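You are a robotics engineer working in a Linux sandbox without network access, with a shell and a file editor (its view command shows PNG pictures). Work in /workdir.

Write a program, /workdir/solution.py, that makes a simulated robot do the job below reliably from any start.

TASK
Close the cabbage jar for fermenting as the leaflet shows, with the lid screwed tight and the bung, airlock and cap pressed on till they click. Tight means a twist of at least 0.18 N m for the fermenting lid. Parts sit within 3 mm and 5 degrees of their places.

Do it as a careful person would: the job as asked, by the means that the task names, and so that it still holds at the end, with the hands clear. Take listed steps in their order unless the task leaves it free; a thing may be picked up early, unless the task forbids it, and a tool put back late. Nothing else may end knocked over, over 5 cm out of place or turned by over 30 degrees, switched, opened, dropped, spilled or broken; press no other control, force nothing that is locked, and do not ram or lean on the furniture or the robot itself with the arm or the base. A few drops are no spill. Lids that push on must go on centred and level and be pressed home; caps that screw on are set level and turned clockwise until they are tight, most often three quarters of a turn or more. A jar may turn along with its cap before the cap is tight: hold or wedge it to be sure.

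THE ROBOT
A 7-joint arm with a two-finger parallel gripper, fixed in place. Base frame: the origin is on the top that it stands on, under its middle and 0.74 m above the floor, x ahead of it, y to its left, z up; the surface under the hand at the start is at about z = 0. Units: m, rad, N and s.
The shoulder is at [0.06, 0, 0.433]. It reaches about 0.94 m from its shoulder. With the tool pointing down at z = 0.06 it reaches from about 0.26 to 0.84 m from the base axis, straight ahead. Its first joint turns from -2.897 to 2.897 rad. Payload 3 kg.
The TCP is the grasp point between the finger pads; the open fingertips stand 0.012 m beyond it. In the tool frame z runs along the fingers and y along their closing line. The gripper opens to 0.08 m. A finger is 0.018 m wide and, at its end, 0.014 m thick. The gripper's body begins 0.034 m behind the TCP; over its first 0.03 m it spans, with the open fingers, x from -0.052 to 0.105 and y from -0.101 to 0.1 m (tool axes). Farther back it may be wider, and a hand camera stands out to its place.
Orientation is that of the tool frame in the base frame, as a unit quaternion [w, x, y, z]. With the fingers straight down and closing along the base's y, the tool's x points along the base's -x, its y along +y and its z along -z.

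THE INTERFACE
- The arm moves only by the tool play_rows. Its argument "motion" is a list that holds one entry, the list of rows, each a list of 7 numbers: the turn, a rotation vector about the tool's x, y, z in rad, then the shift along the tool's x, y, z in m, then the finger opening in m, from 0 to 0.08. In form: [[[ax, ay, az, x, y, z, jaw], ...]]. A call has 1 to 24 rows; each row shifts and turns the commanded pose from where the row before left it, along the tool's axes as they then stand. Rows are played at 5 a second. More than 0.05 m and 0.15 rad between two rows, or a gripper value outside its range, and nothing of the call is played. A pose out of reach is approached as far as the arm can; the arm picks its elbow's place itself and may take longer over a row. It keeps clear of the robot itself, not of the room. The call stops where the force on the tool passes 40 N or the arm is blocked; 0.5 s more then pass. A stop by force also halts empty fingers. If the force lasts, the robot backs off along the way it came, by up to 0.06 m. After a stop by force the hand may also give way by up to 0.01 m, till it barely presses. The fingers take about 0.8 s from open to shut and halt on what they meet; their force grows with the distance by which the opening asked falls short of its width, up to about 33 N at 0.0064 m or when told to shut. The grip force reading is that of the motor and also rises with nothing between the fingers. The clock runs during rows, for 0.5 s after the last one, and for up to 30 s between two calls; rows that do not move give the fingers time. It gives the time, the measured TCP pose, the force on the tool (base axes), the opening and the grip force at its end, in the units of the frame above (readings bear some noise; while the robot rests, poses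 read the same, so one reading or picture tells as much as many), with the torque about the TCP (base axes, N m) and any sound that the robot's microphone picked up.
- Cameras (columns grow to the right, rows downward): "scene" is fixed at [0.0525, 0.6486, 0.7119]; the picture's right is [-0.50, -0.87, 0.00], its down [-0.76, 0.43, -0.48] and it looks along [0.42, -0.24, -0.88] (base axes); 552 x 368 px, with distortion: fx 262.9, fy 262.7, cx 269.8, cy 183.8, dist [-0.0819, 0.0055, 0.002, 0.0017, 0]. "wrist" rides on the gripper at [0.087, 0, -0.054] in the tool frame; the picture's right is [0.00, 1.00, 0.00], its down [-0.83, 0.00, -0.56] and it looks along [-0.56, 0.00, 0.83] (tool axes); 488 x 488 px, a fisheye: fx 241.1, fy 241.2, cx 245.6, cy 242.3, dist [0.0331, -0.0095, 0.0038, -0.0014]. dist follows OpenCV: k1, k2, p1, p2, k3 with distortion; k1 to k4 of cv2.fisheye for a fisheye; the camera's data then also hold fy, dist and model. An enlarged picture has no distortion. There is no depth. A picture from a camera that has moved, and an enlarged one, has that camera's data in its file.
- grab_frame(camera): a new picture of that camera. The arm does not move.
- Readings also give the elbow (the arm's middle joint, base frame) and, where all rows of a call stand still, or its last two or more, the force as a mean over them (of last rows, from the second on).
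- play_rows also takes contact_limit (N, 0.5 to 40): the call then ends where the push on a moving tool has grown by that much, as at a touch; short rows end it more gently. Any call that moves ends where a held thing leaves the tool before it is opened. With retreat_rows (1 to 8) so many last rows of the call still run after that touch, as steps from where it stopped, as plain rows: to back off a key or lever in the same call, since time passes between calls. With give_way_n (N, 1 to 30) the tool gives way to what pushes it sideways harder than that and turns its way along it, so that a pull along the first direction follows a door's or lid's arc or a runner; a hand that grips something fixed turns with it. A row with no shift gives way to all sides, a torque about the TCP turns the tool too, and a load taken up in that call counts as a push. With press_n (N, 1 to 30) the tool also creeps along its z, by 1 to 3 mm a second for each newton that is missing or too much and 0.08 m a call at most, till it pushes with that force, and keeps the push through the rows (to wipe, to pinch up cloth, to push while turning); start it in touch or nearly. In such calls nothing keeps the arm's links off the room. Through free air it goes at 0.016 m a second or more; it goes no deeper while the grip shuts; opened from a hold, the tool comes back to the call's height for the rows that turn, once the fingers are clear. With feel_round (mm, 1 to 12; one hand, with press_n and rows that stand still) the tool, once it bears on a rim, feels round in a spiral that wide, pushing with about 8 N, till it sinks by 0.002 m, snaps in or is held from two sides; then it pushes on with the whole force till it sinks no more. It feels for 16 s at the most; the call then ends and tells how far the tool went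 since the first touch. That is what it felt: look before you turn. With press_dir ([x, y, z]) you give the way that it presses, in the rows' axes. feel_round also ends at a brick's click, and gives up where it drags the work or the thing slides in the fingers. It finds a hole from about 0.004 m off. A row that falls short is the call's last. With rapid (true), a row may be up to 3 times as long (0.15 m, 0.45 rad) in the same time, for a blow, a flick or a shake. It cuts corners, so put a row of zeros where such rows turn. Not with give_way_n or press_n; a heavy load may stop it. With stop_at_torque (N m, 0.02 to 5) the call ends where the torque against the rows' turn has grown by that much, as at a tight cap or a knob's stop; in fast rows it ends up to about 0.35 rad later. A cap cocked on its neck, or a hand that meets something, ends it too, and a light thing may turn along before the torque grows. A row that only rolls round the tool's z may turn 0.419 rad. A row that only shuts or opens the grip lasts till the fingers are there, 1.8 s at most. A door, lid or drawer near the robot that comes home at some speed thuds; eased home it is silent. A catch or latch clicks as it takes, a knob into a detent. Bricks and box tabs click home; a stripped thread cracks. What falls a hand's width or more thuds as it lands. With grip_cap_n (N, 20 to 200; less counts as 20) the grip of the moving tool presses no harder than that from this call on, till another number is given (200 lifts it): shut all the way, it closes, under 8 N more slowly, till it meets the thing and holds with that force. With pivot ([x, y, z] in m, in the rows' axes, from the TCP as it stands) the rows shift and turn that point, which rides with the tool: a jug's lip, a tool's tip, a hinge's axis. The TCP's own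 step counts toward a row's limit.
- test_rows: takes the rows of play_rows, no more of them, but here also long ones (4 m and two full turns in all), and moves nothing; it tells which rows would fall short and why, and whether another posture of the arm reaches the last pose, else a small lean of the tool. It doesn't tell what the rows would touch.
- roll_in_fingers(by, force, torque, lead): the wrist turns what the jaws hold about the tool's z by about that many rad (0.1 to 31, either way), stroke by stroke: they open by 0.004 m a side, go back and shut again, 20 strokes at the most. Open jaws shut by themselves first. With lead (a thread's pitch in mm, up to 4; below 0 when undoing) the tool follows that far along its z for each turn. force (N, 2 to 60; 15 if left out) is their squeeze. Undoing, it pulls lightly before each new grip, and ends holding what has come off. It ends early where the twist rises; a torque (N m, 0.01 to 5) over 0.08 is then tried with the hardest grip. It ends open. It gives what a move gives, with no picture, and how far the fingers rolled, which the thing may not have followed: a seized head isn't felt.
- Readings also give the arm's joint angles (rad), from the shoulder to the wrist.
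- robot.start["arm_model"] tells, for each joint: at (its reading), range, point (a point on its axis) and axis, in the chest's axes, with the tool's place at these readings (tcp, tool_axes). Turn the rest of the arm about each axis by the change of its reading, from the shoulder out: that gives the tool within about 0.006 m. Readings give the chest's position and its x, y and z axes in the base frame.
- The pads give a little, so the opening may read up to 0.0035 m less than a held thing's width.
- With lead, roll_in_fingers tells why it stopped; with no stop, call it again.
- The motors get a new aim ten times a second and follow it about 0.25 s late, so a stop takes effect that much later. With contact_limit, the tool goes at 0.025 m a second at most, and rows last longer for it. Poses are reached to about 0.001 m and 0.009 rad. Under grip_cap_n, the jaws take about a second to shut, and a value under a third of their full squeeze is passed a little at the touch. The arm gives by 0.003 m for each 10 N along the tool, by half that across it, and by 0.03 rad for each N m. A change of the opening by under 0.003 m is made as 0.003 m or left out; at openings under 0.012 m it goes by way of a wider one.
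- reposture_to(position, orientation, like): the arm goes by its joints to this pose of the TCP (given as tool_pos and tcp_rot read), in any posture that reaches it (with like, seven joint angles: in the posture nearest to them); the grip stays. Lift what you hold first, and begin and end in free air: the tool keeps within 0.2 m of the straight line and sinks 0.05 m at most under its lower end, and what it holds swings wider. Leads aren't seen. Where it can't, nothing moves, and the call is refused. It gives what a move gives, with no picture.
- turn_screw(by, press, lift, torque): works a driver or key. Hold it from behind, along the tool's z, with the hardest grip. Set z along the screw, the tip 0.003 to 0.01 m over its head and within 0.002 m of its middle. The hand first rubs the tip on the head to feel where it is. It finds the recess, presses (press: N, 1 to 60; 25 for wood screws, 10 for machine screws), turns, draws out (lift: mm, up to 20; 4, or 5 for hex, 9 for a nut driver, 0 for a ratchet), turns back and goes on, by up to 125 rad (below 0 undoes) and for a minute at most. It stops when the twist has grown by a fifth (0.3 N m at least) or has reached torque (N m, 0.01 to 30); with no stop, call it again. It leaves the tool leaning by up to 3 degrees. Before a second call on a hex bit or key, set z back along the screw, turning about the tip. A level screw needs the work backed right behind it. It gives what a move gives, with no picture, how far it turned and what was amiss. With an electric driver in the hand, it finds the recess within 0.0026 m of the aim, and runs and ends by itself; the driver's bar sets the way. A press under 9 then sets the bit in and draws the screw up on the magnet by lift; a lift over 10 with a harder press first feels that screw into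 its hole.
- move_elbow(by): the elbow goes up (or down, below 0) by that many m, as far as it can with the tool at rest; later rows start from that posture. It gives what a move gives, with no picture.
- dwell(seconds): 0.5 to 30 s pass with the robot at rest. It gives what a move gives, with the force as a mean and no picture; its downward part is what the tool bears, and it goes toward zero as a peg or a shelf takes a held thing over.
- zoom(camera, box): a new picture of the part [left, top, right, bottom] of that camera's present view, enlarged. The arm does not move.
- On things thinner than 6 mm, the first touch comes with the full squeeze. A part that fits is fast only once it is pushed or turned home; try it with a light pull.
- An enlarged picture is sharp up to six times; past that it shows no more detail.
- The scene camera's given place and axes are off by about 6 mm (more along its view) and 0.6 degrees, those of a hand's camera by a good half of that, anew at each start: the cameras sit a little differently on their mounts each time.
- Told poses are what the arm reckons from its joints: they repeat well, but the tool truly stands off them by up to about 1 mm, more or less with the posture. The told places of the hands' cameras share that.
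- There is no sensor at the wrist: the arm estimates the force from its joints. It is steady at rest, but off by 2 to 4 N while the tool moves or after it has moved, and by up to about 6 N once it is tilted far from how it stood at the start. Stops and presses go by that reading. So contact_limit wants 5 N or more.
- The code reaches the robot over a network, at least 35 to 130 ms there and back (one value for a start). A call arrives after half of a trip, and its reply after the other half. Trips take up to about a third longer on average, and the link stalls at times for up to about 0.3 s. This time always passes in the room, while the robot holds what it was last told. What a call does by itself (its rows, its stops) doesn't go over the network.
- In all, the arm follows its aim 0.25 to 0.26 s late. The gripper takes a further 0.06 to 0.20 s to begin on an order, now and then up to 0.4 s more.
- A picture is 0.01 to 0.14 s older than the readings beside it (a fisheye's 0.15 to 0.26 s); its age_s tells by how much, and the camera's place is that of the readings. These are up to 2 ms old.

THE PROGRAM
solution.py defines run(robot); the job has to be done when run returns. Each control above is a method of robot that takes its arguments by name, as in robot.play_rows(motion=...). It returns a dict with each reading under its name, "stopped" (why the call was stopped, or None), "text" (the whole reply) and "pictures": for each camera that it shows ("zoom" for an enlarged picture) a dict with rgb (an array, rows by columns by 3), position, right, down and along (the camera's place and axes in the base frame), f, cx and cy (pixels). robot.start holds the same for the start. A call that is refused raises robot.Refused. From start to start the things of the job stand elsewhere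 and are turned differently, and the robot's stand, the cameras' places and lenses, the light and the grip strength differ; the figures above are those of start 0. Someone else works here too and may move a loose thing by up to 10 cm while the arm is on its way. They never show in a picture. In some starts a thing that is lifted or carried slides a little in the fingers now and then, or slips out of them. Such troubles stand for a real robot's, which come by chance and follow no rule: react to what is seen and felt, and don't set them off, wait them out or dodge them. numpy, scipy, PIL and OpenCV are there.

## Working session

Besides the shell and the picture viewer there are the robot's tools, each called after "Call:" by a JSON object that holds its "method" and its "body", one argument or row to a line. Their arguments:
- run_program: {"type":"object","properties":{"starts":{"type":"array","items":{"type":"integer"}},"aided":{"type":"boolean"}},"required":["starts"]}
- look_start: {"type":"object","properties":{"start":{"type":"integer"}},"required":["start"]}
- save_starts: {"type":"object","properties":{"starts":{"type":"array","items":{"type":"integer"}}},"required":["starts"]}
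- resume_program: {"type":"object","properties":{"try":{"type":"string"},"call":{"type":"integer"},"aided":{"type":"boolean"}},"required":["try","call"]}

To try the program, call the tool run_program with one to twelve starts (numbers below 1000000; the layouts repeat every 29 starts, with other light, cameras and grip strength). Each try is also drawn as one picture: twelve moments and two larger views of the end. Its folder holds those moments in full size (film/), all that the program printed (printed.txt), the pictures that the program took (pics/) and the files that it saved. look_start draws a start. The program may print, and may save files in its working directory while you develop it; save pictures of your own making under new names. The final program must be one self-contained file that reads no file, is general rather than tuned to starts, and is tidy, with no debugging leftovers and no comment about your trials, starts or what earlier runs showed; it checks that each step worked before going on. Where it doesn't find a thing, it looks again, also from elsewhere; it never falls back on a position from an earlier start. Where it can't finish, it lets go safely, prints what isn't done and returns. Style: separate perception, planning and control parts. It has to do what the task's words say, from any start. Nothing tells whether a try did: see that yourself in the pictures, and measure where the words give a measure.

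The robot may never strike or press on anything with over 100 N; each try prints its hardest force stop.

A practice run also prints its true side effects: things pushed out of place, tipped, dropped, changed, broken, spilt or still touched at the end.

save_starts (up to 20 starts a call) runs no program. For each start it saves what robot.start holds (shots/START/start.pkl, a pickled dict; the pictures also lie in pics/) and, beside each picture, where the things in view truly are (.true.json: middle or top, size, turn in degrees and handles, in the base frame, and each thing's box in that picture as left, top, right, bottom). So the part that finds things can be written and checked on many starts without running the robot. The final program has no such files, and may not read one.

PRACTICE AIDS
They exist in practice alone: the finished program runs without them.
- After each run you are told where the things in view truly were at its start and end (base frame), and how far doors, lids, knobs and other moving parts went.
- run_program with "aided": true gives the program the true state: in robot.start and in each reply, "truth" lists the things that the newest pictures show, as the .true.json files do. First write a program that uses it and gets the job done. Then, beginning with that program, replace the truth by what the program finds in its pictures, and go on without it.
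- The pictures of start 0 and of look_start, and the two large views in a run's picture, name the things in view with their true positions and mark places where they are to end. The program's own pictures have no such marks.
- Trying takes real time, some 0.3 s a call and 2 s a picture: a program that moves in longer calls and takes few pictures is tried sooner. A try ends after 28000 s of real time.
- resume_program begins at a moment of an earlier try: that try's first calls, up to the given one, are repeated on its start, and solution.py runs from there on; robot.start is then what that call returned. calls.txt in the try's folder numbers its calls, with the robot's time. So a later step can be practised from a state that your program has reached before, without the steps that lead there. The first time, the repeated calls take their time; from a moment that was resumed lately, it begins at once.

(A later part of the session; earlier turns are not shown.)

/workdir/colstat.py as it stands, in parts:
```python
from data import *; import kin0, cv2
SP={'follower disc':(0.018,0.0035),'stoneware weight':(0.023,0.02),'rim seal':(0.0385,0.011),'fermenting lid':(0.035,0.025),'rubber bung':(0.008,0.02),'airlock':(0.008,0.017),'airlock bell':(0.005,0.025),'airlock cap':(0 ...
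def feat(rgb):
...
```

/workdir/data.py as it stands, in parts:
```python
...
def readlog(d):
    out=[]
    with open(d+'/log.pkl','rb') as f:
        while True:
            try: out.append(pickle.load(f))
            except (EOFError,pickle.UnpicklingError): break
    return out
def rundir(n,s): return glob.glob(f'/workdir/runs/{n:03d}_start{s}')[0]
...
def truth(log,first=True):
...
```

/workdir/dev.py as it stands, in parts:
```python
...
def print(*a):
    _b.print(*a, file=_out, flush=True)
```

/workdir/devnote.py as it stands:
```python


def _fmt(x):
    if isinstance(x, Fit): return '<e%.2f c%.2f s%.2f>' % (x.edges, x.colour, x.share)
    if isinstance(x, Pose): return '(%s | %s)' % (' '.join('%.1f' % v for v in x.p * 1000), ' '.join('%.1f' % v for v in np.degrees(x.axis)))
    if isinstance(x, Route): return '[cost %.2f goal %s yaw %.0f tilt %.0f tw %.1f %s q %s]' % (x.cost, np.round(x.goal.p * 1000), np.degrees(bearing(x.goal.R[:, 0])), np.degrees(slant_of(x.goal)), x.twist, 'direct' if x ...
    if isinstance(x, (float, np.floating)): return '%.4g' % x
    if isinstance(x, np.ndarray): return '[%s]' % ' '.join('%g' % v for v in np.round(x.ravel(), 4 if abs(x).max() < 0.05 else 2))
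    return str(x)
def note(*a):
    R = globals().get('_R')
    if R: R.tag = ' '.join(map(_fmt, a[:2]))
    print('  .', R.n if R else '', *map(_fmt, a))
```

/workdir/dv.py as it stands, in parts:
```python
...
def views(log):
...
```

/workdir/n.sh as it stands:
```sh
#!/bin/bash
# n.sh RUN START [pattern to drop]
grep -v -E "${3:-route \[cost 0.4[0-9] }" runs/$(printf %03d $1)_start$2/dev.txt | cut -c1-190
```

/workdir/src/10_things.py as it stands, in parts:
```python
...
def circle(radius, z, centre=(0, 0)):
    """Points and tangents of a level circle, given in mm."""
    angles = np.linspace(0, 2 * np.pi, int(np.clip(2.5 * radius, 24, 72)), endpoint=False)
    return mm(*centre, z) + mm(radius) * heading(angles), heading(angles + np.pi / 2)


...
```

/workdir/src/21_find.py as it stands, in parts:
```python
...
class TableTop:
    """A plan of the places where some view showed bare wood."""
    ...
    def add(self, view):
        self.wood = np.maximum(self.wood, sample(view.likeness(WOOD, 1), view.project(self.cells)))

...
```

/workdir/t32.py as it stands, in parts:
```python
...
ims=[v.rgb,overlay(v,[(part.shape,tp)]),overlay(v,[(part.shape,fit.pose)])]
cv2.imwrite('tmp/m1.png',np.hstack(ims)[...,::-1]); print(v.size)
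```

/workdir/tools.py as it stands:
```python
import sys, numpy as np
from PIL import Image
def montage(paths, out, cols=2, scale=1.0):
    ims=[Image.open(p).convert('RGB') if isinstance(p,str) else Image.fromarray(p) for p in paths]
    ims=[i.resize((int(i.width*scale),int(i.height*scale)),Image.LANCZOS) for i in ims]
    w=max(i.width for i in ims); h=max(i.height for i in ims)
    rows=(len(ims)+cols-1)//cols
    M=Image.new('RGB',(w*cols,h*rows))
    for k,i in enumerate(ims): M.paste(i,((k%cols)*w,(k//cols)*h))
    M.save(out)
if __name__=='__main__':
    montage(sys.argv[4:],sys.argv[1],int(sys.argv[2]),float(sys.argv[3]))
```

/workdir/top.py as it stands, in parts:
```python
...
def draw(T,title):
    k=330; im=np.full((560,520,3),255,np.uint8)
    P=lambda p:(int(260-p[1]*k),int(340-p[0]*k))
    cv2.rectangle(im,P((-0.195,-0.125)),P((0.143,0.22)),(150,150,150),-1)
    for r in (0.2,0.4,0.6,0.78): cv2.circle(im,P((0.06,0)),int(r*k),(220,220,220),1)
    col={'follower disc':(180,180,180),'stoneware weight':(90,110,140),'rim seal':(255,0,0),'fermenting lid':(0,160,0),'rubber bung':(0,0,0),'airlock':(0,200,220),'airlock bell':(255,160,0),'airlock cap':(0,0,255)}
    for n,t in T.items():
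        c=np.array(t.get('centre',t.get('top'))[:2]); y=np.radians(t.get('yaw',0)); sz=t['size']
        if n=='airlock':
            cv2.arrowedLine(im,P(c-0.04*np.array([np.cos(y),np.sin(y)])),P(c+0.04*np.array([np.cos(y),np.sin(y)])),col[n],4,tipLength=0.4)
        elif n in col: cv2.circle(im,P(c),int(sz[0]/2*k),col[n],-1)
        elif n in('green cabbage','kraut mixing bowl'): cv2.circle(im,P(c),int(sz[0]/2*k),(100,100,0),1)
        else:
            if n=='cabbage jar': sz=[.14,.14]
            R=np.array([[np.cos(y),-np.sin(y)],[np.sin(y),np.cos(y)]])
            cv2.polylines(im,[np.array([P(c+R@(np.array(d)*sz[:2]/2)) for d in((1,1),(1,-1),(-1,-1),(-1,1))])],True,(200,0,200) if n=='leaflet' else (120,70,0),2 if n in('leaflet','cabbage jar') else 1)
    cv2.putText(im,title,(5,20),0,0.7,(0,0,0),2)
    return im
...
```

```bash
cd /workdir && cat devrun.py && cat dv.py && cat t8.py && cat data.py
```

```text
import io as _io
_KEEP = {k: v for k, v in list(globals().items()) if isinstance(v, (Part, Shape))}
_KEEP.update({'STAND%d' % i: s for i, s in enumerate(STAND)})
def _dump(job, path):
    ids = {id(v): k for k, v in _KEEP.items()}; ids[id(job.arm.robot)] = 'robot'
    class P(_pickle.Pickler):
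        def persistent_id(s, o):
            if isinstance(o, type) and o.__module__ == __name__: return 'class:' + o.__name__
            return ids.get(id(o))
    for v in job.eyes.first.values(): v.cache = {}
    with open(path, 'wb') as f: P(f).dump(job)
    r = job.arm.reading; _pickle.dump((r['time'], r['tool_pos'], r['joint angles']), open(path + '.meta', 'wb'))
def _load(path, robot):
    class U(_pickle.Unpickler):
        def persistent_load(s, k): return robot if k == 'robot' else globals()[k[6:]] if k.startswith('class:') else _KEEP[k]
    job = U(open(path, 'rb')).load(); job.arm.at_rest = False
    return job
if 'Job' in globals():
    _complete = Job.complete
    def _c(job, part):
        _dump(job, 'ckpt_%s.pkl' % part.name.split()[-1]); return _complete(job, part)
    Job.complete = _c
_run = run
def run(robot):
    import traceback, time
    robot = Logged(robot)
    globals()['_R'] = robot
    t0 = time.process_time()
    try: _run(robot)
    except Exception:
        print(traceback.format_exc()); _b.print('CRASH', traceback.format_exc()[-600:])
    note('cpu', time.process_time() - t0)
    _b.print(*[l.strip()[:110] for l in open('dev.txt') if not l.startswith('  .')][-6:], sep='\n')
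import importlib,subprocess,sys,glob,numpy as np,cv2,time
from data import *
from tools import montage
import os,tempfile; _d=tempfile.mkdtemp(dir='/workdir/tmp',prefix='lib'); import atexit,shutil; atexit.register(shutil.rmtree,_d)
open(_d+'/lib.py','w').write(''.join(open(f).read() for f in sorted(glob.glob('/workdir/src/*.py')))+open('/workdir/devnote.py').read())
sys.path.insert(0,_d)
import lib as S
from lib import *
NAME={DISC:'follower disc',WEIGHT:'stoneware weight',SEAL:'rim seal',LID:'fermenting lid',BUNG:'rubber bung',AIRLOCK:'airlock',BELL:'airlock bell',CAP:'airlock cap'}
def toolpose(r): return Pose(r['tool_pos'],Rotation.from_quat(np.roll(r['tcp_rot'],-1)).as_matrix())
def views(log):
    cams={'wrist':Camera(),'scene':Camera()}; out=[]; last=None
    for n,(name,k,r,tag) in enumerate(log):
        if not isinstance(r,dict): continue
        if 'tool_pos' in r: last=r
        for cam,p in (r.get('pictures') or {}).items():
            c=k.get('camera','wrist' if cam=='zoom' else cam); t=toolpose(last)
            hand=[s.moved(t) for s in (HAND_BODY[:2] if c=='wrist' else HAND_BODY)+fingers(last['opening'])]
            v=View(p,cams[c],hand); v.tag=tag; v.n=n; v.cam=c; v.zoom=cam=='zoom'; v.reading=t; v.opening=last['opening']; v.truth={t['name']:t for t in r.get('truth') or []}
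            if not v.zoom: v.learn_wood()
            out.append(v)
    return out
def overlay(v,items,scale=1,crop=None,text=''):
    im=v.rgb.copy(); o=np.zeros(2)
    if crop is not None:
        c=v.project(crop[0]); h=crop[1]/v.pixel_size(crop[0]); scale=crop[2]/(2*h); o=c-h
        im=cv2.warpAffine(im,np.array([[scale,0,-o[0]*scale],[0,scale,-o[1]*scale]]),(crop[2],crop[2]),flags=cv2.INTER_CUBIC)
    elif scale!=1: im=cv2.warpAffine(im,np.array([[scale,0,0],[0,scale,0.]]),tuple((v.size*scale).astype(int).tolist()),flags=cv2.INTER_CUBIC)
    for it in items:
        ol=Outline(v,*it)
        for p,b in zip(ol.pixels,ol.border): cv2.circle(im,tuple(np.round((p-o)*scale).astype(int).tolist()),1,(255,0,255) if b else (0,255,255),-1)
    if text: cv2.putText(im,text,(3,14),0,0.45,(255,255,255),3); cv2.putText(im,text,(3,14),0,0.45,(0,0,0),1)
    return im
def calibrated(run,s):
    log=readlog(rundir(run,s)); V=views(log); import re as _re
    txt=open(rundir(run,s)+'/dev.txt').read(); m=_re.search(r'holder \((\S+) (\S+) (\S+) .*\[(.*)\]',txt)
    V[1].camera.error=np.array(m.group(4).split(),float)
    return log,V,mm(*map(float,m.groups()[:3]))
from dv import *
from lib import _fmt
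import pickle,os
def world(s):
    f=f'tmp/world{s}.pkl'
    log=survey(s); T=truth(log); w=World()
    if not os.path.exists(f):
        V=views(log); wide=[v for v in V if v.cam=='wrist' and not v.zoom]
        for v in wide: w.table.add(v)
        j=T['cabbage jar']; w.holder=Pose(flat(j['centre']),turn(Z*np.radians(j['yaw'])))
        a=locate(wide,AIRLOCK,AIRLOCK.rests[:1],w.screens(),[0.],[])
        pickle.dump((w.table.wood,bearing(a.axis)),open(f,'wb'))
    w.table.wood,ya=pickle.load(open(f,'rb'))
    tp=lambda n:Pose(flat(T[n]['centre']),turn(Z*np.radians(T[n]['yaw'])))
    w.holder,w.leaflet,w.block=tp('cabbage jar'),tp('leaflet'),tp('drying block'); w.neck=Pose(w.holder.p)
    place,across=w.leaflet.p,w.leaflet.R[:,1]; w.wall=w.table.edge(place,across*np.sign(across@(place-w.holder.p)))
    for p in PARTS: w.loose[p]=p.resting(flat(T[NAME[p]]["centre"]),p.rests[0][0],ya*(p is AIRLOCK))
    return w,Kinematics(log[0][2])
if __name__=='__main__':
  for s in map(int,sys.argv[1:]):
    w,k=world(s); P=Planner(k,w); print('==',s,'jar r %.3f'%norm(w.holder.p-k.foot),[(lambda r:r and round(1000*norm(flat(r.goal.p-w.holder.p))))(next(P.over_jar(i),None)) for i in (1,0,-1)])
    for p in PARTS:
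        t0=time.time(); pose=w.loose[p]; r=next(P.to_part(p,pose),None); t1=time.time()-t0
        line='%-7s r%.2f '%(p.name[-7:],norm(flat(pose.p)-k.foot))
        if r is None: print(line,'NO PICK',round(t1,1))
        else:
            hold=pose.inverse()@r.goal; line+='c%.1f t%.0f sk%.0f '%(r.cost,np.degrees(slant_of(r.goal)),np.degrees(np.arcsin(hold.R[2,1])))
            if not r.direct:
                r2=next(P.to_table(p,hold,r.opening),None); line+='REGRIP '+(str(np.round(r2.goal.p,2)) if r2 else 'NOWHERE')
                if r2:
                    pose=settled(p,r2.goal@hold.inverse()); r=next(P.to_part(p,pose)); hold=pose.inverse()@r.goal
            j=next(P.to_jar(p,hold),None)
            line+=' jar '+('c%.1f t%.0f tw%.1f'%(j.cost,np.degrees(slant_of(j.goal)),j.twist) if j else 'NONE')
            if j and P.transit(r.posture,j.posture,np.r_[hand_points(0.04),load_points(p,hold)]) is None: line+=' NO TRANSIT'
            if not r.direct or r.cost>2.5 or (j and abs(slant_of(j.goal))>0.1) or 'NO' in line or 'REG' in line or p is AIRLOCK: print(line,'%.1fs %.1fs'%(t1,time.time()-t0))
        del w.loose[p]; w.fitted[p]=w.seat(p)
import pickle,glob,numpy as np
def readlog(d):
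    out=[]
    with open(d+'/log.pkl','rb') as f:
        while True:
            try: out.append(pickle.load(f))
            except (EOFError,pickle.UnpicklingError): break
    return out
def rundir(n,s): return glob.glob(f'/workdir/runs/{n:03d}_start{s}')[0]
def survey(s): return readlog(rundir(32 if s<8 else 33,s))
def pictures(log):
    out=[]
    for name,k,r,tag in log:
        if isinstance(r,dict):
            for cam,p in (r.get('pictures') or {}).items(): out.append(dict(tag=tag,cam=k.get('camera',cam),zoom=cam=='zoom',pic=p,reply=r,truth={t['name']:t for t in r.get('truth') or []}))
    return out
def truth(log,first=True):
    T={}
    for name,k,r,tag in log:
        if isinstance(r,dict):
            for t in r.get('truth') or []:
                if first: T.setdefault(t['name'],t)
                else: T[t['name']]=t
    return T
```

```bash
cd /workdir && cat src/20_see.py
```

```text
# ======================================================================================
# Perception
# ======================================================================================

class Camera:
    """What this start has taught about a camera: its mounting error and its colour cast."""

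    def __init__(self):
        self.error = np.zeros(6)
        self.wood_seen = []

    @property
    def wood(self):
        return np.median(self.wood_seen, 0) if self.wood_seen else np.array([0.24, -0.45, 4.95])


class View:
    """A picture with its geometry. hand lists the robot's own solids in front of it."""

    def __init__(self, picture, camera, hand=()):
        self.camera, self.hand = camera, list(hand)
        axes = np.transpose([picture["right"], picture["down"], picture["along"]])
        self.told = Pose(picture["position"], Rotation.from_matrix(axes).as_matrix())
        self.focal = np.array([picture["f"], picture.get("fy", picture["f"])], float)
        self.centre = np.array([picture["cx"], picture["cy"]], float)
        self.fisheye = picture.get("model") == "fisheye"
        self.dist = np.array(picture.get("dist", np.zeros(5)), float)
        self.rgb = np.ascontiguousarray(picture["rgb"], np.uint8)
        self.size = np.array(self.rgb.shape[1::-1])
        red, green, blue = np.moveaxis(np.log(cv2.GaussianBlur(
            self.rgb.astype(np.float32), (0, 0), 0.6) + 6), 2, 0)
        self.tint = np.stack([red - green, blue - green, green], -1)
        self.cache = {}

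    def learn_wood(self):
        woody = ((self.tint > (0.12, -0.9, 4.0)) & (self.tint < (0.5, -0.22, 6.0))).all(-1)
        if woody.mean() > 0.05:
            self.camera.wood_seen.append(np.median(self.tint[woody], 0))

    def pose(self, error=None):
        error = self.camera.error if error is None else error
        return self.told @ Pose(error[:3], turn(error[3:]))

    @property
    def eye(self):
        return self.pose().p

    @property
    def tool(self):
        """The pose of the tool that carries the camera; steadier than the arm's own reading."""
        return self.told @ CAMERA.inverse()

    def unscreened(self):
        """This view, for looking at the hand itself."""
        view = copy.copy(self)
        view.hand = []
        return view

    def pixel_size(self, point):
        """The length at a point that one pixel spans."""
        return norm(point - self.eye) / self.focal[0]

    def project(self, points, error=None):
        """Pixel coordinates; far outside the picture for points that the lens cannot see."""
        local = self.pose(error).local(points)
        across = np.maximum(norm(local[..., :2]), 1e-9)
        angle = np.arctan2(across, local[..., 2])
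        if self.fisheye:
            bent = angle * np.polyval([*self.dist[::-1], 1], angle ** 2)
            plane = local[..., :2] * (bent / across)[..., None]
        else:
            plane = local[..., :2] / np.maximum(local[..., 2:], 1e-6)
            if self.dist.any():
                k1, k2, p1, p2, k3 = self.dist
                r2 = (plane ** 2).sum(-1, keepdims=True)
                plane = (plane * (1 + r2 * (k1 + r2 * (k2 + r2 * k3)) + 2 * (plane @ (p2, p1))[..., None])
                         + r2 * (p2, p1))
        return np.where((angle < 1.06)[..., None], plane * self.focal + self.centre, -1e4)

    def at_height(self, pixels, z):
        """The points at height z that the pixels look at (NaN above the horizon)."""
        plane = ((np.reshape(pixels, (-1, 2)) - self.centre) / self.focal)[:, None]
        undistort = cv2.fisheye.undistortPoints if self.fisheye else cv2.undistortPoints
        plane = undistort(plane, np.eye(3), self.dist)[:, 0]
        pose = self.pose()
        rays = np.c_[plane, np.ones(len(plane))] @ pose.R.T
        length = np.where(rays[:, 2] < -0.05, (z - pose.p[2]) / np.minimum(rays[:, 2], -0.05), np.nan)
        return pose.p + rays * length[:, None]

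    def contains(self, pixels, border=2):
        return ((pixels >= border) & (pixels <= self.size - 1 - border)).all(-1)

    def shows(self, points, screens=()):
        """Whether the points are in the picture, and behind neither the hand nor a screen."""
        shown, eye = self.contains(self.project(points)), self.eye
        for solid in [*self.hand, *screens]:
            shown &= ~solid.hides(points, eye)
        return shown

    def _cached(self, key, make):
        if key not in self.cache:
            self.cache[key] = make()
        return self.cache[key]

    def likeness(self, colour, blur=0):
        """How well each pixel matches a colour range, 0 to 1."""
        def make():
            if blur:
                return cv2.GaussianBlur(self.likeness(colour), (0, 0), blur)
            low, high = np.transpose(colour) + self.camera.wood
            depth = np.minimum(self.tint - low, high - self.tint) / (0.06, 0.08, 0.25)
            return np.clip(depth + 0.5, 0, 1).min(-1).astype(np.float32)
        return self._cached((colour, blur), make)

    @property
    def lab(self):
        return self._cached("lab", lambda: cv2.GaussianBlur(
            cv2.cvtColor(self.rgb, cv2.COLOR_RGB2LAB) * np.float32([0.6, 1, 1]), (0, 0), 0.8))

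    def edge_field(self, blur):
        """Saturated structure tensor (xx, xy, yy), spread out so that near misses score."""
        def make():
            if blur:
                return cv2.GaussianBlur(self.edge_field(0), (0, 0), blur) * np.float32(np.sqrt(blur))
            gx, gy = (cv2.Sobel(self.lab, -1, *order, scale=1 / 8) for order in ((1, 0), (0, 1)))
            tensor = np.stack([(a * b).sum(-1) for a, b in ((gx, gx), (gx, gy), (gy, gy))], -1)
            return tensor / (tensor[..., :1] + tensor[..., 2:] + 16)
        return self._cached(("edges", blur), make)

    def find_edges(self, pixels, normals, reach):
        """Offset along each normal to the best edge within reach, and that edge's contrast."""
        ticks = np.arange(-reach - 1.5, reach + 1.51, 0.5)
        line = pixels[:, None] + ticks[None, :, None] * normals[:, None]
        side = (normals[:, ::-1] * (1, -1))[:, None]
        profile = sum(sample(self.lab, line + k * side) for k in (-1.5, 0, 1.5)) / 3
        step = norm(profile[:, 4:] - profile[:, :-4])
        before, here, after, ticks = step[:, :-2], step[:, 1:-1], step[:, 2:], ticks[3:-3]
        merit = (np.minimum(here, 20) * ((here >= before) & (here > after))
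                 * np.exp(-0.5 * (ticks / (0.7 * reach)) ** 2))
        pick = np.arange(len(pixels)), merit.argmax(1)
        a, b, c = before[pick], here[pick], after[pick]
        offset = ticks[pick[1]] + 0.25 * (a - c) / np.minimum(a - 2 * b + c, -1e-6)
        found = merit[pick] > 0
        return np.where(found, offset, 0), np.where(found, b, 0)


def sample(image, pixels):
    """Bilinear lookup for any array of pixel coordinates; zero outside the picture."""
    points = np.reshape(pixels, (-1, 2)).astype(np.float32)
    padded = np.resize(points, (len(points) // 1024 + 1, 1024, 2))
    values = cv2.remap(image, padded, None, cv2.INTER_LINEAR).reshape(-1, *image.shape[2:])
    return values[:len(points)].reshape(*np.shape(pixels)[:-1], *image.shape[2:])


class Outline:
    """The points of a shape's edges that a view shows, in the shape's own frame."""

    def __init__(self, view, shape, pose, screens=()):
        eye = pose.local(view.eye)
        lines = shape.lines + [line for solid in shape.solids for line in self._flanks(solid, eye)]
        points, tangents = (np.concatenate(column) for column in zip(*lines))
        sight = unit(eye - points)
        across = unit(np.cross(tangents, sight))
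        way = np.linspace(0, 2, 81)[None, 1:, None] ** 2 * shape.size / 2 * sight[:, None]
        open_to_eye = distance(shape.solids, points[:, None] + way).min(1) > -3e-4
        through = np.concatenate([way, -way], 1)
        covered = [distance(shape.solids, (points + side * 0.0015 * across)[:, None] + through).min(1) < 0
                   for side in (1, -1)]
        across[covered[0]] *= -1
        border = covered[0] != covered[1]
        keep = open_to_eye & view.shows(pose @ points, screens)
        self.share = keep.sum() / max(open_to_eye.sum(), 1)
        self.view, self.colour, self.points, self.border = view, shape.colour, points[keep], border[keep]
        self.pixels = view.project(pose @ self.points)
        along = unit(view.project(pose @ (points + 1e-4 * tangents)[keep]) - self.pixels)
        outward = view.project(pose @ (points + 1e-4 * across)[keep]) - self.pixels
        self.normals = along[:, ::-1] * (1, -1)
        self.normals *= np.where((self.normals * outward).sum(1) < 0, -1, 1)[:, None]

    @staticmethod
    def _flanks(solid, eye):
        if not isinstance(solid, Tube) or solid.half[2] < 0.0035 or norm(eye[:2]) < 1.05 * solid.radius:
            return []
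        heights = np.linspace(-0.8, 0.8, int(solid.half[2] / 0.001))[:, None] * solid.half[2] * Z
        spread = np.arccos(solid.radius / norm(eye[:2]))
        return [(solid.pose @ (solid.radius * heading(bearing(eye) + side * spread) + heights),
                 np.tile(Z, (len(heights), 1))) for side in (1, -1)]

    def edge_score(self, pixels, blur):
        nx, ny = self.normals.T
        weights = np.stack([nx * nx, 2 * nx * ny, ny * ny], -1)
        return (sample(self.view.edge_field(blur), pixels) * weights).sum(-1).mean(-1)

    def colour_score(self, pixels, blur, depth):
        """The shape's colour just inside its border, less that just outside."""
        if self.colour is None or not self.border.any():
            return np.zeros(pixels.shape[:-2])
        likeness, pixels = self.view.likeness(self.colour, blur), pixels[..., self.border, :]
        step = depth * self.normals[self.border]
        return (sample(likeness, pixels - step) - sample(likeness, pixels + step)).mean(-1)


@dataclass
class Fit:
    pose: Pose
    pixel: float           # size of a pixel at the shape
    edges: float = 0.0     # share of the outline that lies on an edge in the picture
    colour: float = 0.0    # contrast of the shape's colour across its border
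    share: float = 0.0     # share of the outline that nothing hides

    @property
    def score(self):
        return (self.edges + self.colour) / 2


class Matcher:
    """Fits a shape to one or more views, starting from a guess.

    spread gives the guess's uncertainty as three shifts and three turns, in the given axes and
    about the given pivot; a zero holds that freedom fixed.
    """

    def __init__(self, views, shape, guess, spread, axes=None, pivot=None, screens=()):
        self.views, self.shape, self.screens = views, shape, screens
        self.frame = Pose(guess.p if pivot is None else pivot, axes)
        self.guess = self.frame.inverse() @ guess
        self.spread = np.array(spread, float)
        self.pixel = views[0].pixel_size(guess.p)
        self.state, self.merit = np.zeros(6), 0.0

    @property
    def pose(self):
        change = self.state * self.spread
        return self.frame @ Pose(change[:3], turn(change[3:])) @ self.guess

    def _outlines(self):
        outlines = (Outline(view, self.shape, self.pose, self.screens) for view in self.views)
        return [outline for outline in outlines if len(outline.points) > 10]

    def _pixels(self, outline, states):
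        change = states * self.spread
        points = (self.guess @ outline.points) @ turn(change[:, 3:]).transpose(0, 2, 1)
        return outline.view.project(self.frame @ (points + change[:, None, :3]))

    def _likeness(self, outline, states, blur):
        pixels = self._pixels(outline, states)
        return outline.edge_score(pixels, blur) + outline.colour_score(pixels, blur, 1.5 * blur)

    def _misses(self, outline, reach):
        """For each outline point: how it moves with the state, its nearest edge, and the contrast."""
        pixels = self._pixels(outline, self.state + np.r_[np.zeros((1, 6)), 0.01 * np.eye(6)])
        slopes = ((pixels[1:] - pixels[0]) * outline.normals).sum(-1).T / 0.01
        return slopes, *outline.view.find_edges(pixels[0], outline.normals, np.ceil(reach))

    def search(self):
        """Random search from coarse to fine, on colour and edges."""
        stride = self.spread * np.repeat((1, self.shape.size / 2), 3) / self.pixel
        random, reach, outlines = np.random.default_rng(0), stride.max(), self._outlines()
        count = min(60 * 2 ** np.count_nonzero(stride > 0.2 * reach), 700)
        while reach > 0.7 and outlines:
            blur = 2 ** int(np.clip(np.log2(reach / 2), 0, 3))
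            states = random.normal(size=(count, 6)) * np.minimum(1, reach / np.maximum(stride, 1e-9))
            states = self.state + states * (stride > 0) * (np.arange(count) > 0)[:, None]
            score = np.mean([self._likeness(outline, states, blur) for outline in outlines], 0)
            score -= 0.006 * (states ** 2).sum(1)
            self.state, self.merit = states[score.argmax()], score.max()
            reach /= 2.2
        return self

    def refine(self):
        """Robust least squares on the distances to the nearest edges."""
        slack = max(0.6, 1.5e-4 / self.pixel)
        for reach in (5 * slack, 3 * slack):
            outlines = self._outlines()
            for _ in range(3 if outlines else 0):
                misses = [self._misses(outline, reach) for outline in outlines]
                slopes, offset, contrast = map(np.concatenate, zip(*misses))
                step = np.zeros(6)
                for _ in range(3):
                    weight = np.clip(contrast / 8, 0, 1) / (1 + ((offset - slopes @ step) / slack) ** 2)
                    weighted = slopes.T * weight * 40 / len(weight) / slack ** 2
                    step = np.linalg.solve(weighted @ slopes + np.eye(6), weighted @ offset - self.state)
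                self.state = self.state + step
        return self

    def result(self):
        slack, ratings = max(1.0, 4e-4 / self.pixel), []
        for outline in self._outlines():
            offset, contrast = outline.view.find_edges(outline.pixels, outline.normals, np.ceil(2 * slack))
            ratings.append(((np.clip(contrast / 3 - 0.7, 0, 1) * (abs(offset) <= slack)).mean(),
                            outline.colour_score(outline.pixels, 0, max(1.5, 0.001 / self.pixel)), outline.share))
        return Fit(self.pose, self.pixel, *(np.mean(ratings, 0) if ratings else ()))


def match(*args, **options):
    return Matcher(*args, **options).search().refine().result()


def on_table(shift, turn_spread=0.0):
    """The spread of something that can only slide and turn on the table."""
    return (shift, shift, 0, 0, 0, turn_spread)


def blobs(view, colour, z, area, wood_around=0.3):
    """Patches of a colour that have about the given area, if they lie at height z, and wood
    around them. Gives each one's place and the heading of its longest extent."""
    mask = cv2.morphologyEx((view.likeness(colour) > 0.5).astype(np.uint8), cv2.MORPH_CLOSE, np.ones((3, 3)))
    count, labels, stats, centres = cv2.connectedComponentsWithStats(mask)
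    found = []
    for label, place in zip(range(1, count), view.at_height(centres, z)[1:]):
        if not norm(flat(place)) < 1.15:
            continue
        pixel = view.pixel_size(place)
        if stats[label, 4] < 8 or not 0.15 < stats[label, 4] * pixel ** 2 / area < 4:
            continue
        if not view.shows(place):
            continue
        rows, columns = np.nonzero(labels == label)
        pixels = np.c_[columns, rows].astype(np.float32)
        hull = cv2.convexHull(pixels)[:, 0]
        around = hull + unit(hull - centres[label]) * max(3, 0.008 / pixel)
        around = np.linspace(around, np.roll(around, 1, 0), 4).reshape(-1, 2)
        if sample(view.likeness(WOOD), around).mean() < wood_around:
            continue
        points = view.at_height(pixels[::len(pixels) // 300 + 1], z)
        if np.isfinite(points).all():
            direction = np.linalg.eigh(np.cov(points.T))[1][:, -1]
            found.append((view.at_height((hull.min(0) + hull.max(0)) / 2, z)[0], bearing(direction)))
    return found
```

```bash
cd /workdir && cat > t41.py <<'E'
from dv import *
ims=[]
for run,s in [(63,2),(33,8),(32,4),(33,13)]:
    log=readlog(rundir(run,s)); V=[v for v in views(log[:160]) if v.cam=='wrist' and not v.zoom]
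    T=truth(log); tt=TableTop()
    for v in V: tt.add(v)
    im=np.repeat((tt.wood*255).astype(np.uint8)[...,None],3,2)
    cov=ndimage.binary_opening(tt.wood<0.4,np.ones((8,8))); im[cov]=(90,0,0)
    im=cv2.resize(im,None,fx=2,fy=2,interpolation=cv2.INTER_NEAREST)
    for nm,r in (('kraut mixing bowl',0.13),('green cabbage',0.077)):
        if nm in T: c=np.array(T[nm]['centre']); cv2.circle(im,tuple(((c[:2]/0.01+110.5)*2).astype(int).tolist()),int(r*200),(0,255,0),1)
    ims.append(im[::-1].copy())
    if s==2:
        ims+= [cv2.resize(v.rgb,(442,442)) for v in V[-2:]]
cv2.imwrite('tmp/m1.png',np.vstack([np.hstack(ims[:3]),np.hstack(ims[3:])])[...,::-1])
E
python t41.py
```

```text
(no output)
```

View /workdir/tmp/m1.png

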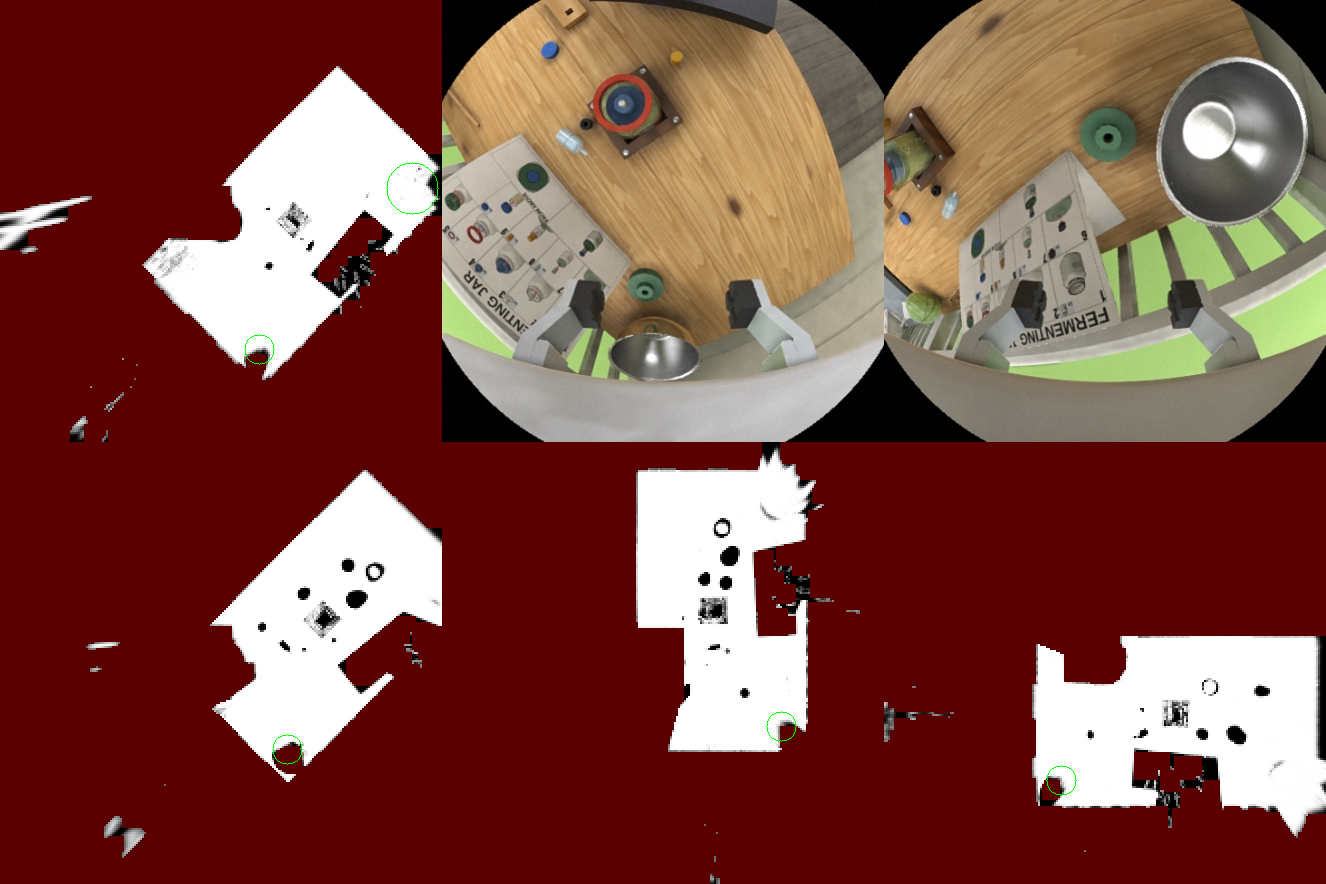

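```bash
cd /workdir && ./n.sh 63 10 "route|correction|located" | awk '$2>=175 && $2<=290 || $1!="."' | cut -c1-150; echo; ./n.sh 63 11 "correction" | awk '$2>=30 && $2<=80 || $1!="."' | cut -c1-170;  ./n.sh 63 11 "route|correction" | awk '$2>=236 && $2<=256' | cut -c1-150; echo; ./n.sh 63 9 "route|correction" | awk '$2>=190 && $2<=235 || $1!="."' | cut -c1-170
```

```text
follower disc: it slipped out of the fingers
  . 180 in hand lid <e0.84 c0.81 s0.89> shift [0.95 0.3 0.69] turn [-0.15 -0.06 -0.03]
  . 184 at mouth [-0.37 0.52 23.56] 0.003718
  . 185 lowered [-0.77 0.22 7.66] [-0.6, 3.3, -2.6] False
  . 186 twist 1.054 False 6.865 [-0.16, 0.16, -0.05] 0.044
  . 190 in hand lid <e0.85 c0.77 s0.89> shift [0.7 0.04 0.1] turn [-0.4 -0.48 -0.08]
  . 191 settled [0.17 -0.39 0.1]
  . 192 gripped again [0.11 -0.25 0.19] 0.044 38.5 [0.7, 1.7, -0.7]
  . 193 twist 1.051 False 6.251 [-0.49, 0.09, 0.01] 0.044
  . 197 in hand lid <e0.83 c0.87 s0.90> shift [-0.05 -0.07 1.98] turn [-0.02 0.2 -0]
  . 203 settled [0.82 -0.32 0.52]
  . 204 gripped again [0.79 0.04 0.52] 0.044 38.3 [0.7, 2.5, -0.4]
  . 205 twist 1.041 False 5.248 [-0.22, -0.1, 0.07] 0.044
  . 209 in hand lid <e0.85 c0.86 s0.89> shift [0.31 0.42 2.04] turn [-0.07 0.06 -0.01]
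  . 210 settled [-0.0057 0.0387 -0.0373]
  . 211 gripped again [-0.1 -0.13 -0.06] 0.044 39 [1.3, 2.5, 1.7]
  . 212 twist 1.053 False 4.652 [-0.22, 0.03, -0.06] 0.044
  . 216 in hand lid <e0.83 c0.87 s0.89> shift [-1.24 -0.35 1.42] turn [0.11 0.27 0.02]
  . 219 settled [0.3 0.31 0.13]
  . 220 gripped again [0.24 0 0.12] 0.044 38.8 [2.9, 1.0, 0.4]
  . 221 twist 1.059 False 4.222 [-0.28, 0.02, 0.08] 0.044
  . 225 in hand lid <e0.84 c0.86 s0.89> shift [-1.02 0.27 2.46] turn [0.27 -0 0.06]
  . 231 settled [0.41 -0.32 0.17]
  . 232 gripped again [0.18 -0.08 0.23] 0.044 38.5 [0.7, 2.8, 1.0]
  . 233 twist 1.043 False 2.996 [-0.31, 0.18, 0.0] 0.044
  . 237 in hand lid <e0.85 c0.85 s0.90> shift [-0.14 -0.22 1.82] turn [0.16 -0.05 0.03]
  . 238 settled [-0.09 -0.36 -0.13]
  . 239 gripped again [-0.06 -0.28 -0.02] 0.044 38.8 [-0.1, 1.8, 0.7]
  . 240 twist 1.048 False 2.312 [-0.3, 0.27, -0.09] 0.044
lid: the hand touched something as it turned
  . 251 on jar lid <e0.82 c0.81 s1.00> (0.3 0.8 1.5 | 0.3 0.1 57.3)
  . 259 gripped lid 0.0438 38.6 [0.0004 -0.0002 0]
  . 260 twist 1.564 False 0.09706 [-0.18, 0.28, 0.03] 0.0438
  . 264 in hand lid <e0.89 c0.23 s0.90> shift [0.75 1.2 0.6] turn [-0.05 0.44 0.02]
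  . 269 settled [0.37 0.09 -0.11]
  . 270 gripped again [0.25 -0.08 0.03] 0.0438 39.2 [0.0, 2.8, -0.2]
  . 271 twist 1.027 True -0.3501 [-0.25, 0.12, -0.24] 0.044
  . 272 twist 0.005646 True -0.4468 [0.05, 0.18, -0.02] 0.044
  . 281 on jar lid <e0.76 c0.81 s1.00> (-0.4 0.3 -0.5 | 0.2 -0.1 57.3)
  . 281 ===== bung
  . 289 close look bung <e0.90 c0.71 s1.00> 0.0<e0.90 c0.71 s1.00> 1.1<e0.42 c0.64 s1.00> 1.1<e0.38 c0.67 s1.00>
The jar is closed.

  . 34 close look follower disc <e0.90 c1.00 s1.00> 0.0<e0.90 c1.00 s1.00>
  . 38 gripped follower disc 0.0107 33.2 [0.0008 -0.0001 0.0009]
  . 40 route [cost 0.66 goal [427. 204.  44.] yaw 105 tilt 23 tw 0.0 direct q [ 0.4 -0.3 -0.   2.6  0.5  0.9  1.3]]
follower disc: it slipped out of the fingers
  . 42 route [cost 0.42 goal [469.  96. 400.] yaw -167 tilt 13 tw 0.0 direct q [ 0.2 -0.2  0.   2.4 -0.   1.2 -0. ]]
  . 45 located follower disc None None 0
  . 45 route [cost 0.81 goal [469.  96. 400.] yaw 42 tilt -6 tw 0.0 direct q [ 1.1 -0.4 -0.8  2.4 -0.4  1.1 -3.3]]
  . 48 located follower disc <e0.86 c0.66 s1.00> (660.0 -133.2 0.0 | 0.0 0.0 57.3) 1
follower disc: the hand finds no clear way
  . 49 route [cost 0.42 goal [470. -91. 400.] yaw 167 tilt 13 tw 0.0 direct q [-0.2 -0.2  0.   2.4 -0.   1.2 -0. ]]
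  . 53 located follower disc <e0.94 c0.92 s1.00> (719.3 222.2 0.0 | 0.0 0.0 57.3) 1
  . 53 route [cost 1.01 goal [719. 222.  41.] yaw -90 tilt 0 tw 0.0 direct q [ 0.3  0.5  0.   1.5 -0.   1.1 -1.2]]
  . 61 close look follower disc <e0.94 c0.92 s1.00> 0.0<e0.94 c0.92 s1.00>
  . 65 gripped follower disc 0.0118 33.4 [-0.0002 0.0002 -0.0003]
  . 67 route [cost 0.42 goal [ 510. -105.  136.] yaw -150 tilt 0 tw 0.0 direct q [-0.2 -0.2 -0.   2.4 -0.   0.9 -0.8]]
  . 73 in hand follower disc <e0.93 c0.70 s0.82> shift [0.11 0.27 -0.82] turn [-0.08 0.28 0]
  . 77 at mouth [0.96 -0.3 56.01] 0.001714
  . 80 lowered [1.56 0.3 0.41] [-1.5, 0.0, 2.1] False
The jar is closed.
  . 236 at mouth [0.19 0.18 12] 0.007907
  . 239 pressed 10 [0.37 0.08 -0.5] [-4.7, 1.4, 10.6] False
  . 240 pressed 15 [0.47 0.08 -0.5] [-6.6, 2.1, 14.6] False
  . 241 pressed 20 [0.57 0.08 -0.5] [-8.4, 2.6, 19.8] False
  . 242 pressed 25 [0.67 0.08 -0.8] [-10.0, 2.9, 24.0] False
  . 243 pressed 30 [1.07 0.38 -4.6] [-9.6, 3.8, 31.6] False
  . 244 eased [0.87 0.18 -4.6] [-2.1, 0.2, 2.4]
  . 244 lowered [0.88 -0.02 -4.6] [-2.1, 0.2, 2.4] False
  . 248 in hand bung <e0.83 c0.74 s1.00> shift [0.72 -0.98 -1.46] turn [0 0.43 0]
  . 249 settled [0.17 -0.07 0.36]
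  . 250 gripped again [0.11 -0.14 -0.54] 0.0248 5.2 [-2.1, 1.1, 2.2]
  . 251 turned -0.2 [-0.02 -0.25 0.34] [-0.3, 2.0, 2.5] 5.2 False
  . 252 turned -0.4 [-0.24 -0.34 0.34] [-1.0, 1.0, 1.4] 4.8 False
  . 253 turned -0.6 [0.25 0.07 0.34] [-0.9, 0.1, 0.8] 5.5 False
  . 254 turned -0.8 [0.36 -0.02 0.44] [-0.3, 0.4, 1.6] 5.9 True
  . 255 eased [0.36 -0.02 0.44] [-0.1, 0.2, 1.4]

  . 193 close look bung <e0.95 c0.99 s1.00> 0.0<e0.95 c0.99 s1.00> 1.1<e0.40 c0.80 s1.00> 1.6<e0.40 c0.62 s1.00>
  . 197 gripped bung 0.0215 2.3 [0.0002 -0.0004 0.0001]
bung: it slipped out of the fingers
  . 200 in hand bung <e0.41 c0.87 s0.74> shift [-2.37 0.39 1.67] turn [0.09 -5.32 0]
  . 206 located bung <e0.93 c0.91 s1.00> (337.5 123.1 -0.0 | 0.0 0.0 57.3) 1
  . 214 close look bung <e0.93 c0.99 s1.00> 0.0<e0.93 c0.99 s1.00> 1.1<e0.39 c0.78 s1.00>
  . 218 gripped bung 0.0222 1.4 [0.0004 0.0001 -0.0008]
  . 226 in hand bung <e0.71 c0.94 s0.81> shift [-0.3 0.19 2.12] turn [0 -0.6 0]
  . 230 at mouth [-0.08 0.35 12.08] 0.004576
  . 233 pressed 10 [0.33 0.56 6.48] [-0.6, 0.9, 8.8] False
  . 234 pressed 15 [0.33 0.56 6.18] [-3.1, 0.0, 15.3] False
  . 235 pressed 20 [0.23 0.76 5.68] [-3.8, -0.2, 18.2] False
The jar is closed.
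```

```bash
cd /workdir && python tr2.py 63 2 180-197 lid jar; cat tr2.py; cat lg.py
```

```text
180 play  z193.7 yaw15 o43.5 lid [364, 2, 174] y-34 t0 jar [364, 4, 79] y-135 t0 
181 play  z179.1 yaw15 o43.0 lid [364, 3, 158] y-31 t0 jar [364, 3, 79] y-134 t0 
182 play 6 z176.9 yaw-120 o43.0 lid [364, 3, 157] y-166 t0 jar [364, 3, 79] y-135 t0 
183 play 6 z174.9 yaw106 o43.0 lid [364, 3, 155] y60 t0 jar [364, 3, 79] y-137 t0 
184 play 6 z174.6 yaw75 o43.0 lid [364, 3, 154] y29 t0 jar [364, 3, 79] y-137 t0 
185 play  z174.5 yaw75 o60.0 lid [364, 3, 154] y29 t0 jar [364, 3, 79] y-137 t0 
186 play  z175.5 yaw-95 o60.0 lid [364, 3, 154] y29 t0 jar [364, 3, 79] y-137 t0 
187 play  z175.5 yaw16 o60.0 lid [364, 3, 154] y29 t0 jar [364, 3, 79] y-137 t0 
188 dwel  z175.5 yaw16 o60.0 lid [364, 3, 154] y29 t0 jar [364, 3, 79] y-137 t0 
190 play  z174.3 yaw15 o60.0 lid [364, 3, 154] y29 t0 jar [364, 3, 79] y-137 t0 
191 play  z174.4 yaw15 o43.0 lid [364, 3, 154] y29 t0 jar [364, 3, 79] y-137 t0 
192 play 6 z172.2 yaw-120 o43.0 lid [364, 2, 152] y-105 t0 jar [364, 2, 79] y-136 t0 
193 play 6 z170.1 yaw163 o43.2 lid [364, 4, 151] y178 t0 jar [364, 4, 79] y-140 t0 
194 play 6 z169.3 yaw139 o43.0 lid [364, 3, 151] y154 t0 jar [364, 3, 79] y-139 t0 
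195 play 6 z168.8 yaw122 o43.0 lid [364, 4, 151] y137 t0 jar [364, 4, 79] y-140 t0 
196 play  z168.7 yaw123 o56.1 lid [364, 4, 151] y137 t0 jar [364, 4, 79] y-140 t0 
197 play  z211.0 yaw123 o56.1 lid [364, 4, 151] y137 t0 jar [364, 4, 79] y-140 t0 
# tr2.py RUN START lo-hi names... : truth per call
import sys,numpy as np
from data import *
log=readlog(rundir(int(sys.argv[1]),sys.argv[2])); lo,hi=map(int,sys.argv[3].split('-'))
for i,(n,k,r,tag) in enumerate(log):
    if lo<=i<=hi and isinstance(r,dict) and r.get('truth') and 'tool_pos' in r:
        T={t['name'].split()[-1]:t for t in r['truth']}
        from scipy.spatial.transform import Rotation
        R=Rotation.from_quat(np.roll(r['tcp_rot'],-1)).as_matrix()
        print(i,n[:4],k.get('press_n',''),'z%.1f yaw%.0f o%.1f'%(r['tool_pos'][2]*1000,np.degrees(np.arctan2(R[1,0],R[0,0])),r['opening']*1000),*['%s %s y%.0f t%s'%(nm,[int(round(x*1000)) for x in T[nm]['centre']],T[nm]['yaw'],T[nm]['tilt']) for nm in sys.argv[4:] if nm in T],r.get('heard') or '')
import sys,numpy as np
from data import *
log=readlog(rundir(int(sys.argv[1]),sys.argv[2]))
for spec in sys.argv[3:]:
    lo,hi=map(int,(spec+'-'+spec).split('-')[:2])
    for i in range(lo,min(hi+1,len(log))):
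        n,k,r,t=log[i]; kk={a:(np.round(b,3).tolist() if isinstance(b,list) else b) for a,b in k.items() if a not in('motion','orientation','press_dir')}
        if 'motion' in k: m=np.array(k['motion'][0]); kk['rows']=len(m); kk['sum']=np.round(m[:,:6].sum(0),4).tolist(); kk['jaw']=round(m[-1,6],4)
        if not isinstance(r,dict): print(i,n,kk,r); continue
        print(i,n,kk,'->',*[r.get(a) for a in('tool_pos','opening','wrist_force','torque','heard','stopped') if r.get(a) is not None], np.round(r['joint angles'],2) if 'joint angles' in r and '-q' in sys.argv[0:1]+[__import__('os').environ.get('Q','')] else '', r['text'][:200] if n=='test_rows' else '')
```

```bash
cd /workdir && cat > t42.py <<'E'
import glob,sys,numpy as np
from data import *
for d in sorted(glob.glob('runs/0[5-9]*_start*')):
    if int(d[5:8])<int(sys.argv[1]): continue
    try: log=readlog(d)
    except Exception: continue
    out=[]
    for i,(n,k,r,tag) in enumerate(log):
        if 'stop_at_torque' in k and isinstance(r,dict):
            T={t['name'].split()[-1]:t for t in r.get('truth') or []}
            s=r.get('stopped')
            if s: out.append('%d:%s(%s) tz%.2f lid%s z%s'%(i,'F' if 'force' in s else 'T' if 'torque' in s else s[:40],s.split()[3][:-1],r['torque'][2],'lid' in T and 'jar' in T and round(T['lid']['yaw']-T['jar']['yaw'])%360,'lid' in T and round(T['lid']['centre'][2]*1000)))
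    if out: print(d[5:],*out,sep=' | ')
E
python t42.py 50; python lg.py 63 10 240-243; python lg.py 63 11 243-244; python lg.py 63 2 191-195
```

```text
055_start4 | 41:T(23) tz0.02 lid182 z151 | 42:T(3) tz0.13 lid182 z151
056_start6 | 195:T(23) tz-0.14 lid217 z151 | 196:T(2) tz-0.05 lid217 z151
056_start7 | 190:T(23) tz-0.02 lid100 z151 | 191:T(3) tz-0.15 lid100 z151
056_start8 | 208:T(23) tz-0.09 lid312 z151 | 209:T(3) tz-0.17 lid312 z151
056_start9 | 184:T(23) tz-0.10 lid127 z151 | 185:T(3) tz-0.14 lid127 z151
059_start11 | 216:T(22) tz-0.10 lid237 z151 | 217:T(2) tz0.08 lid237 z151
059_start12 | 197:T(24) tz-0.13 lid221 z151 | 198:T(3) tz-0.11 lid220 z151
059_start13 | 170:T(23) tz-0.05 lid189 z151 | 171:T(4) tz-0.36 lid184 z151
059_start14 | 221:T(23) tz-0.06 lid210 z151 | 222:T(3) tz-0.05 lid209 z151
059_start9 | 174:T(22) tz-0.08 lid127 z151 | 175:T(3) tz0.09 lid128 z151
063_start10 | 271:T(12) tz-0.24 lid74 z151 | 272:T(3) tz-0.02 lid74 z151
063_start11 | 202:T(23) tz-0.13 lid240 z151 | 203:T(3) tz-0.14 lid240 z151
063_start2 | 193:F(15) tz-0.33 lid318 z151 | 194:F(13) tz-0.25 lid293 z151 | 195:T(9) tz-0.09 lid277 z151
063_start9 | 173:T(4) tz0.07 lid224 z152 | 175:T(10) tz-0.18 lid128 z151 | 176:T(3) tz-0.27 lid126 z151
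240 play_rows {'stop_at_torque': 0.4, 'press_n': 6, 'rows': 11, 'sum': [-0.2076, -0.0003, 1.0243, 0.0003, -0.0009, 0.0001], 'jaw': np.float64(0.0)} -> [0.2572, 0.1606, 0.1742] 0.044 [0.3, 2.9, 5.1] [-0.3, 0.27, -0.09]  
241 play_rows {'rows': 1, 'sum': [0.0, 0.0, 0.0, 0.0, 0.0, 0.0], 'jaw': np.float64(0.06)} -> [0.2572, 0.1604, 0.1739] 0.0598 [0.4, 2.2, 0.6] [-0.2, 0.06, 0.07]  
242 play_rows {'rows': 8, 'sum': [0.2066, 0.0015, -1.0271, 0.0012, 0.0016, -0.0028], 'jaw': np.float64(0.06)} -> [0.2556, 0.1613, 0.1767] 0.0598 [0.2, 3.2, 0.9] [-0.41, 0.0, -0.04] stopped in row 4: the arm was blocked (arm near the robot's body); the commanded pose is now the measured one  
243 play_rows {'rows': 1, 'sum': [0.0, 0.0, 0.0, 0.0, 0.0, 0.0], 'jaw': np.float64(0.06)} -> [0.2557, 0.1613, 0.1767] 0.0598 [0.3, 3.1, 0.9] [-0.41, 0.01, -0.05]  
243 play_rows {'press_n': 30, 'rows': 8, 'sum': [0.0, 0.0, 0.0, 0.0, 0.0, 0.0], 'jaw': np.float64(0.0)} -> [0.5109, -0.1051, 0.1841] 0.0241 [-9.6, 3.8, 31.6] [0.22, 0.02, 0.4]  
244 play_rows {'rows': 1, 'sum': [0.0, 0.0, 0.0, 0.0, 0.0, -0.0095], 'jaw': np.float64(0.0)} -> [0.5107, -0.1053, 0.1841] 0.0241 [-2.1, 0.2, 2.4] [-0.14, -0.11, 0.1] stopped in row 1: the force on the tool passed its limit at 40 N (the readings are from after the stop); the commanded pose is now the measured one  
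191 play_rows {'rows': 1, 'sum': [0.0, 0.0, 0.0, 0.0, 0.0, 0.0], 'jaw': np.float64(0.0)} -> [0.3633, 0.0037, 0.1744] 0.043 [1.6, 7.1, -0.5] [0.31, -0.13, -0.04]  
192 play_rows {'stop_at_torque': 0.4, 'press_n': 6, 'rows': 24, 'sum': [0.0168, 0.0021, 2.35, 0.0007, 0.0, -0.0], 'jaw': np.float64(0.0)} -> [0.3644, 0.0033, 0.1722] 0.043 [-1.1, 1.2, 0.4] [-0.69, -0.57, -0.19]  
193 play_rows {'stop_at_torque': 0.4, 'press_n': 6, 'rows': 24, 'sum': [0.0131, 0.0022, 2.35, -0.0001, -0.0008, 0.0], 'jaw': np.float64(0.0)} -> [0.3644, 0.004, 0.1701] 0.0432 [-1.0, -3.6, -0.6] [-1.23, 0.25, -0.33] stopped in row 15: the force on the tool passed its limit at 44 N (the readings are from after the stop); the commanded pose is now the measured one  
194 play_rows {'stop_at_torque': 0.5, 'press_n': 6, 'rows': 24, 'sum': [0.0091, 0.0014, 0.94, -0.0006, -0.0013, 0.0], 'jaw': np.float64(0.0)} -> [0.3645, 0.0035, 0.1693] 0.043 [-2.4, -3.0, 3.8] [-0.47, 0.31, -0.25] stopped in row 13: the force on the tool passed its limit at 40 N (the readings are from after the stop); the commanded pose is now the measured one  
195 play_rows {'stop_at_torque': 0.5, 'press_n': 6, 'rows': 24, 'sum': [0.0016, 0.0062, 0.94, -0.0005, -0.0008, 0.0], 'jaw': np.float64(0.0)} -> [0.3643, 0.0034, 0.1688] 0.043 [1.6, 0.7, -0.4] [0.15, -0.17, -0.09] stopped in row 9: the torque grew by the amount asked; the commanded pose is now the measured one  
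```

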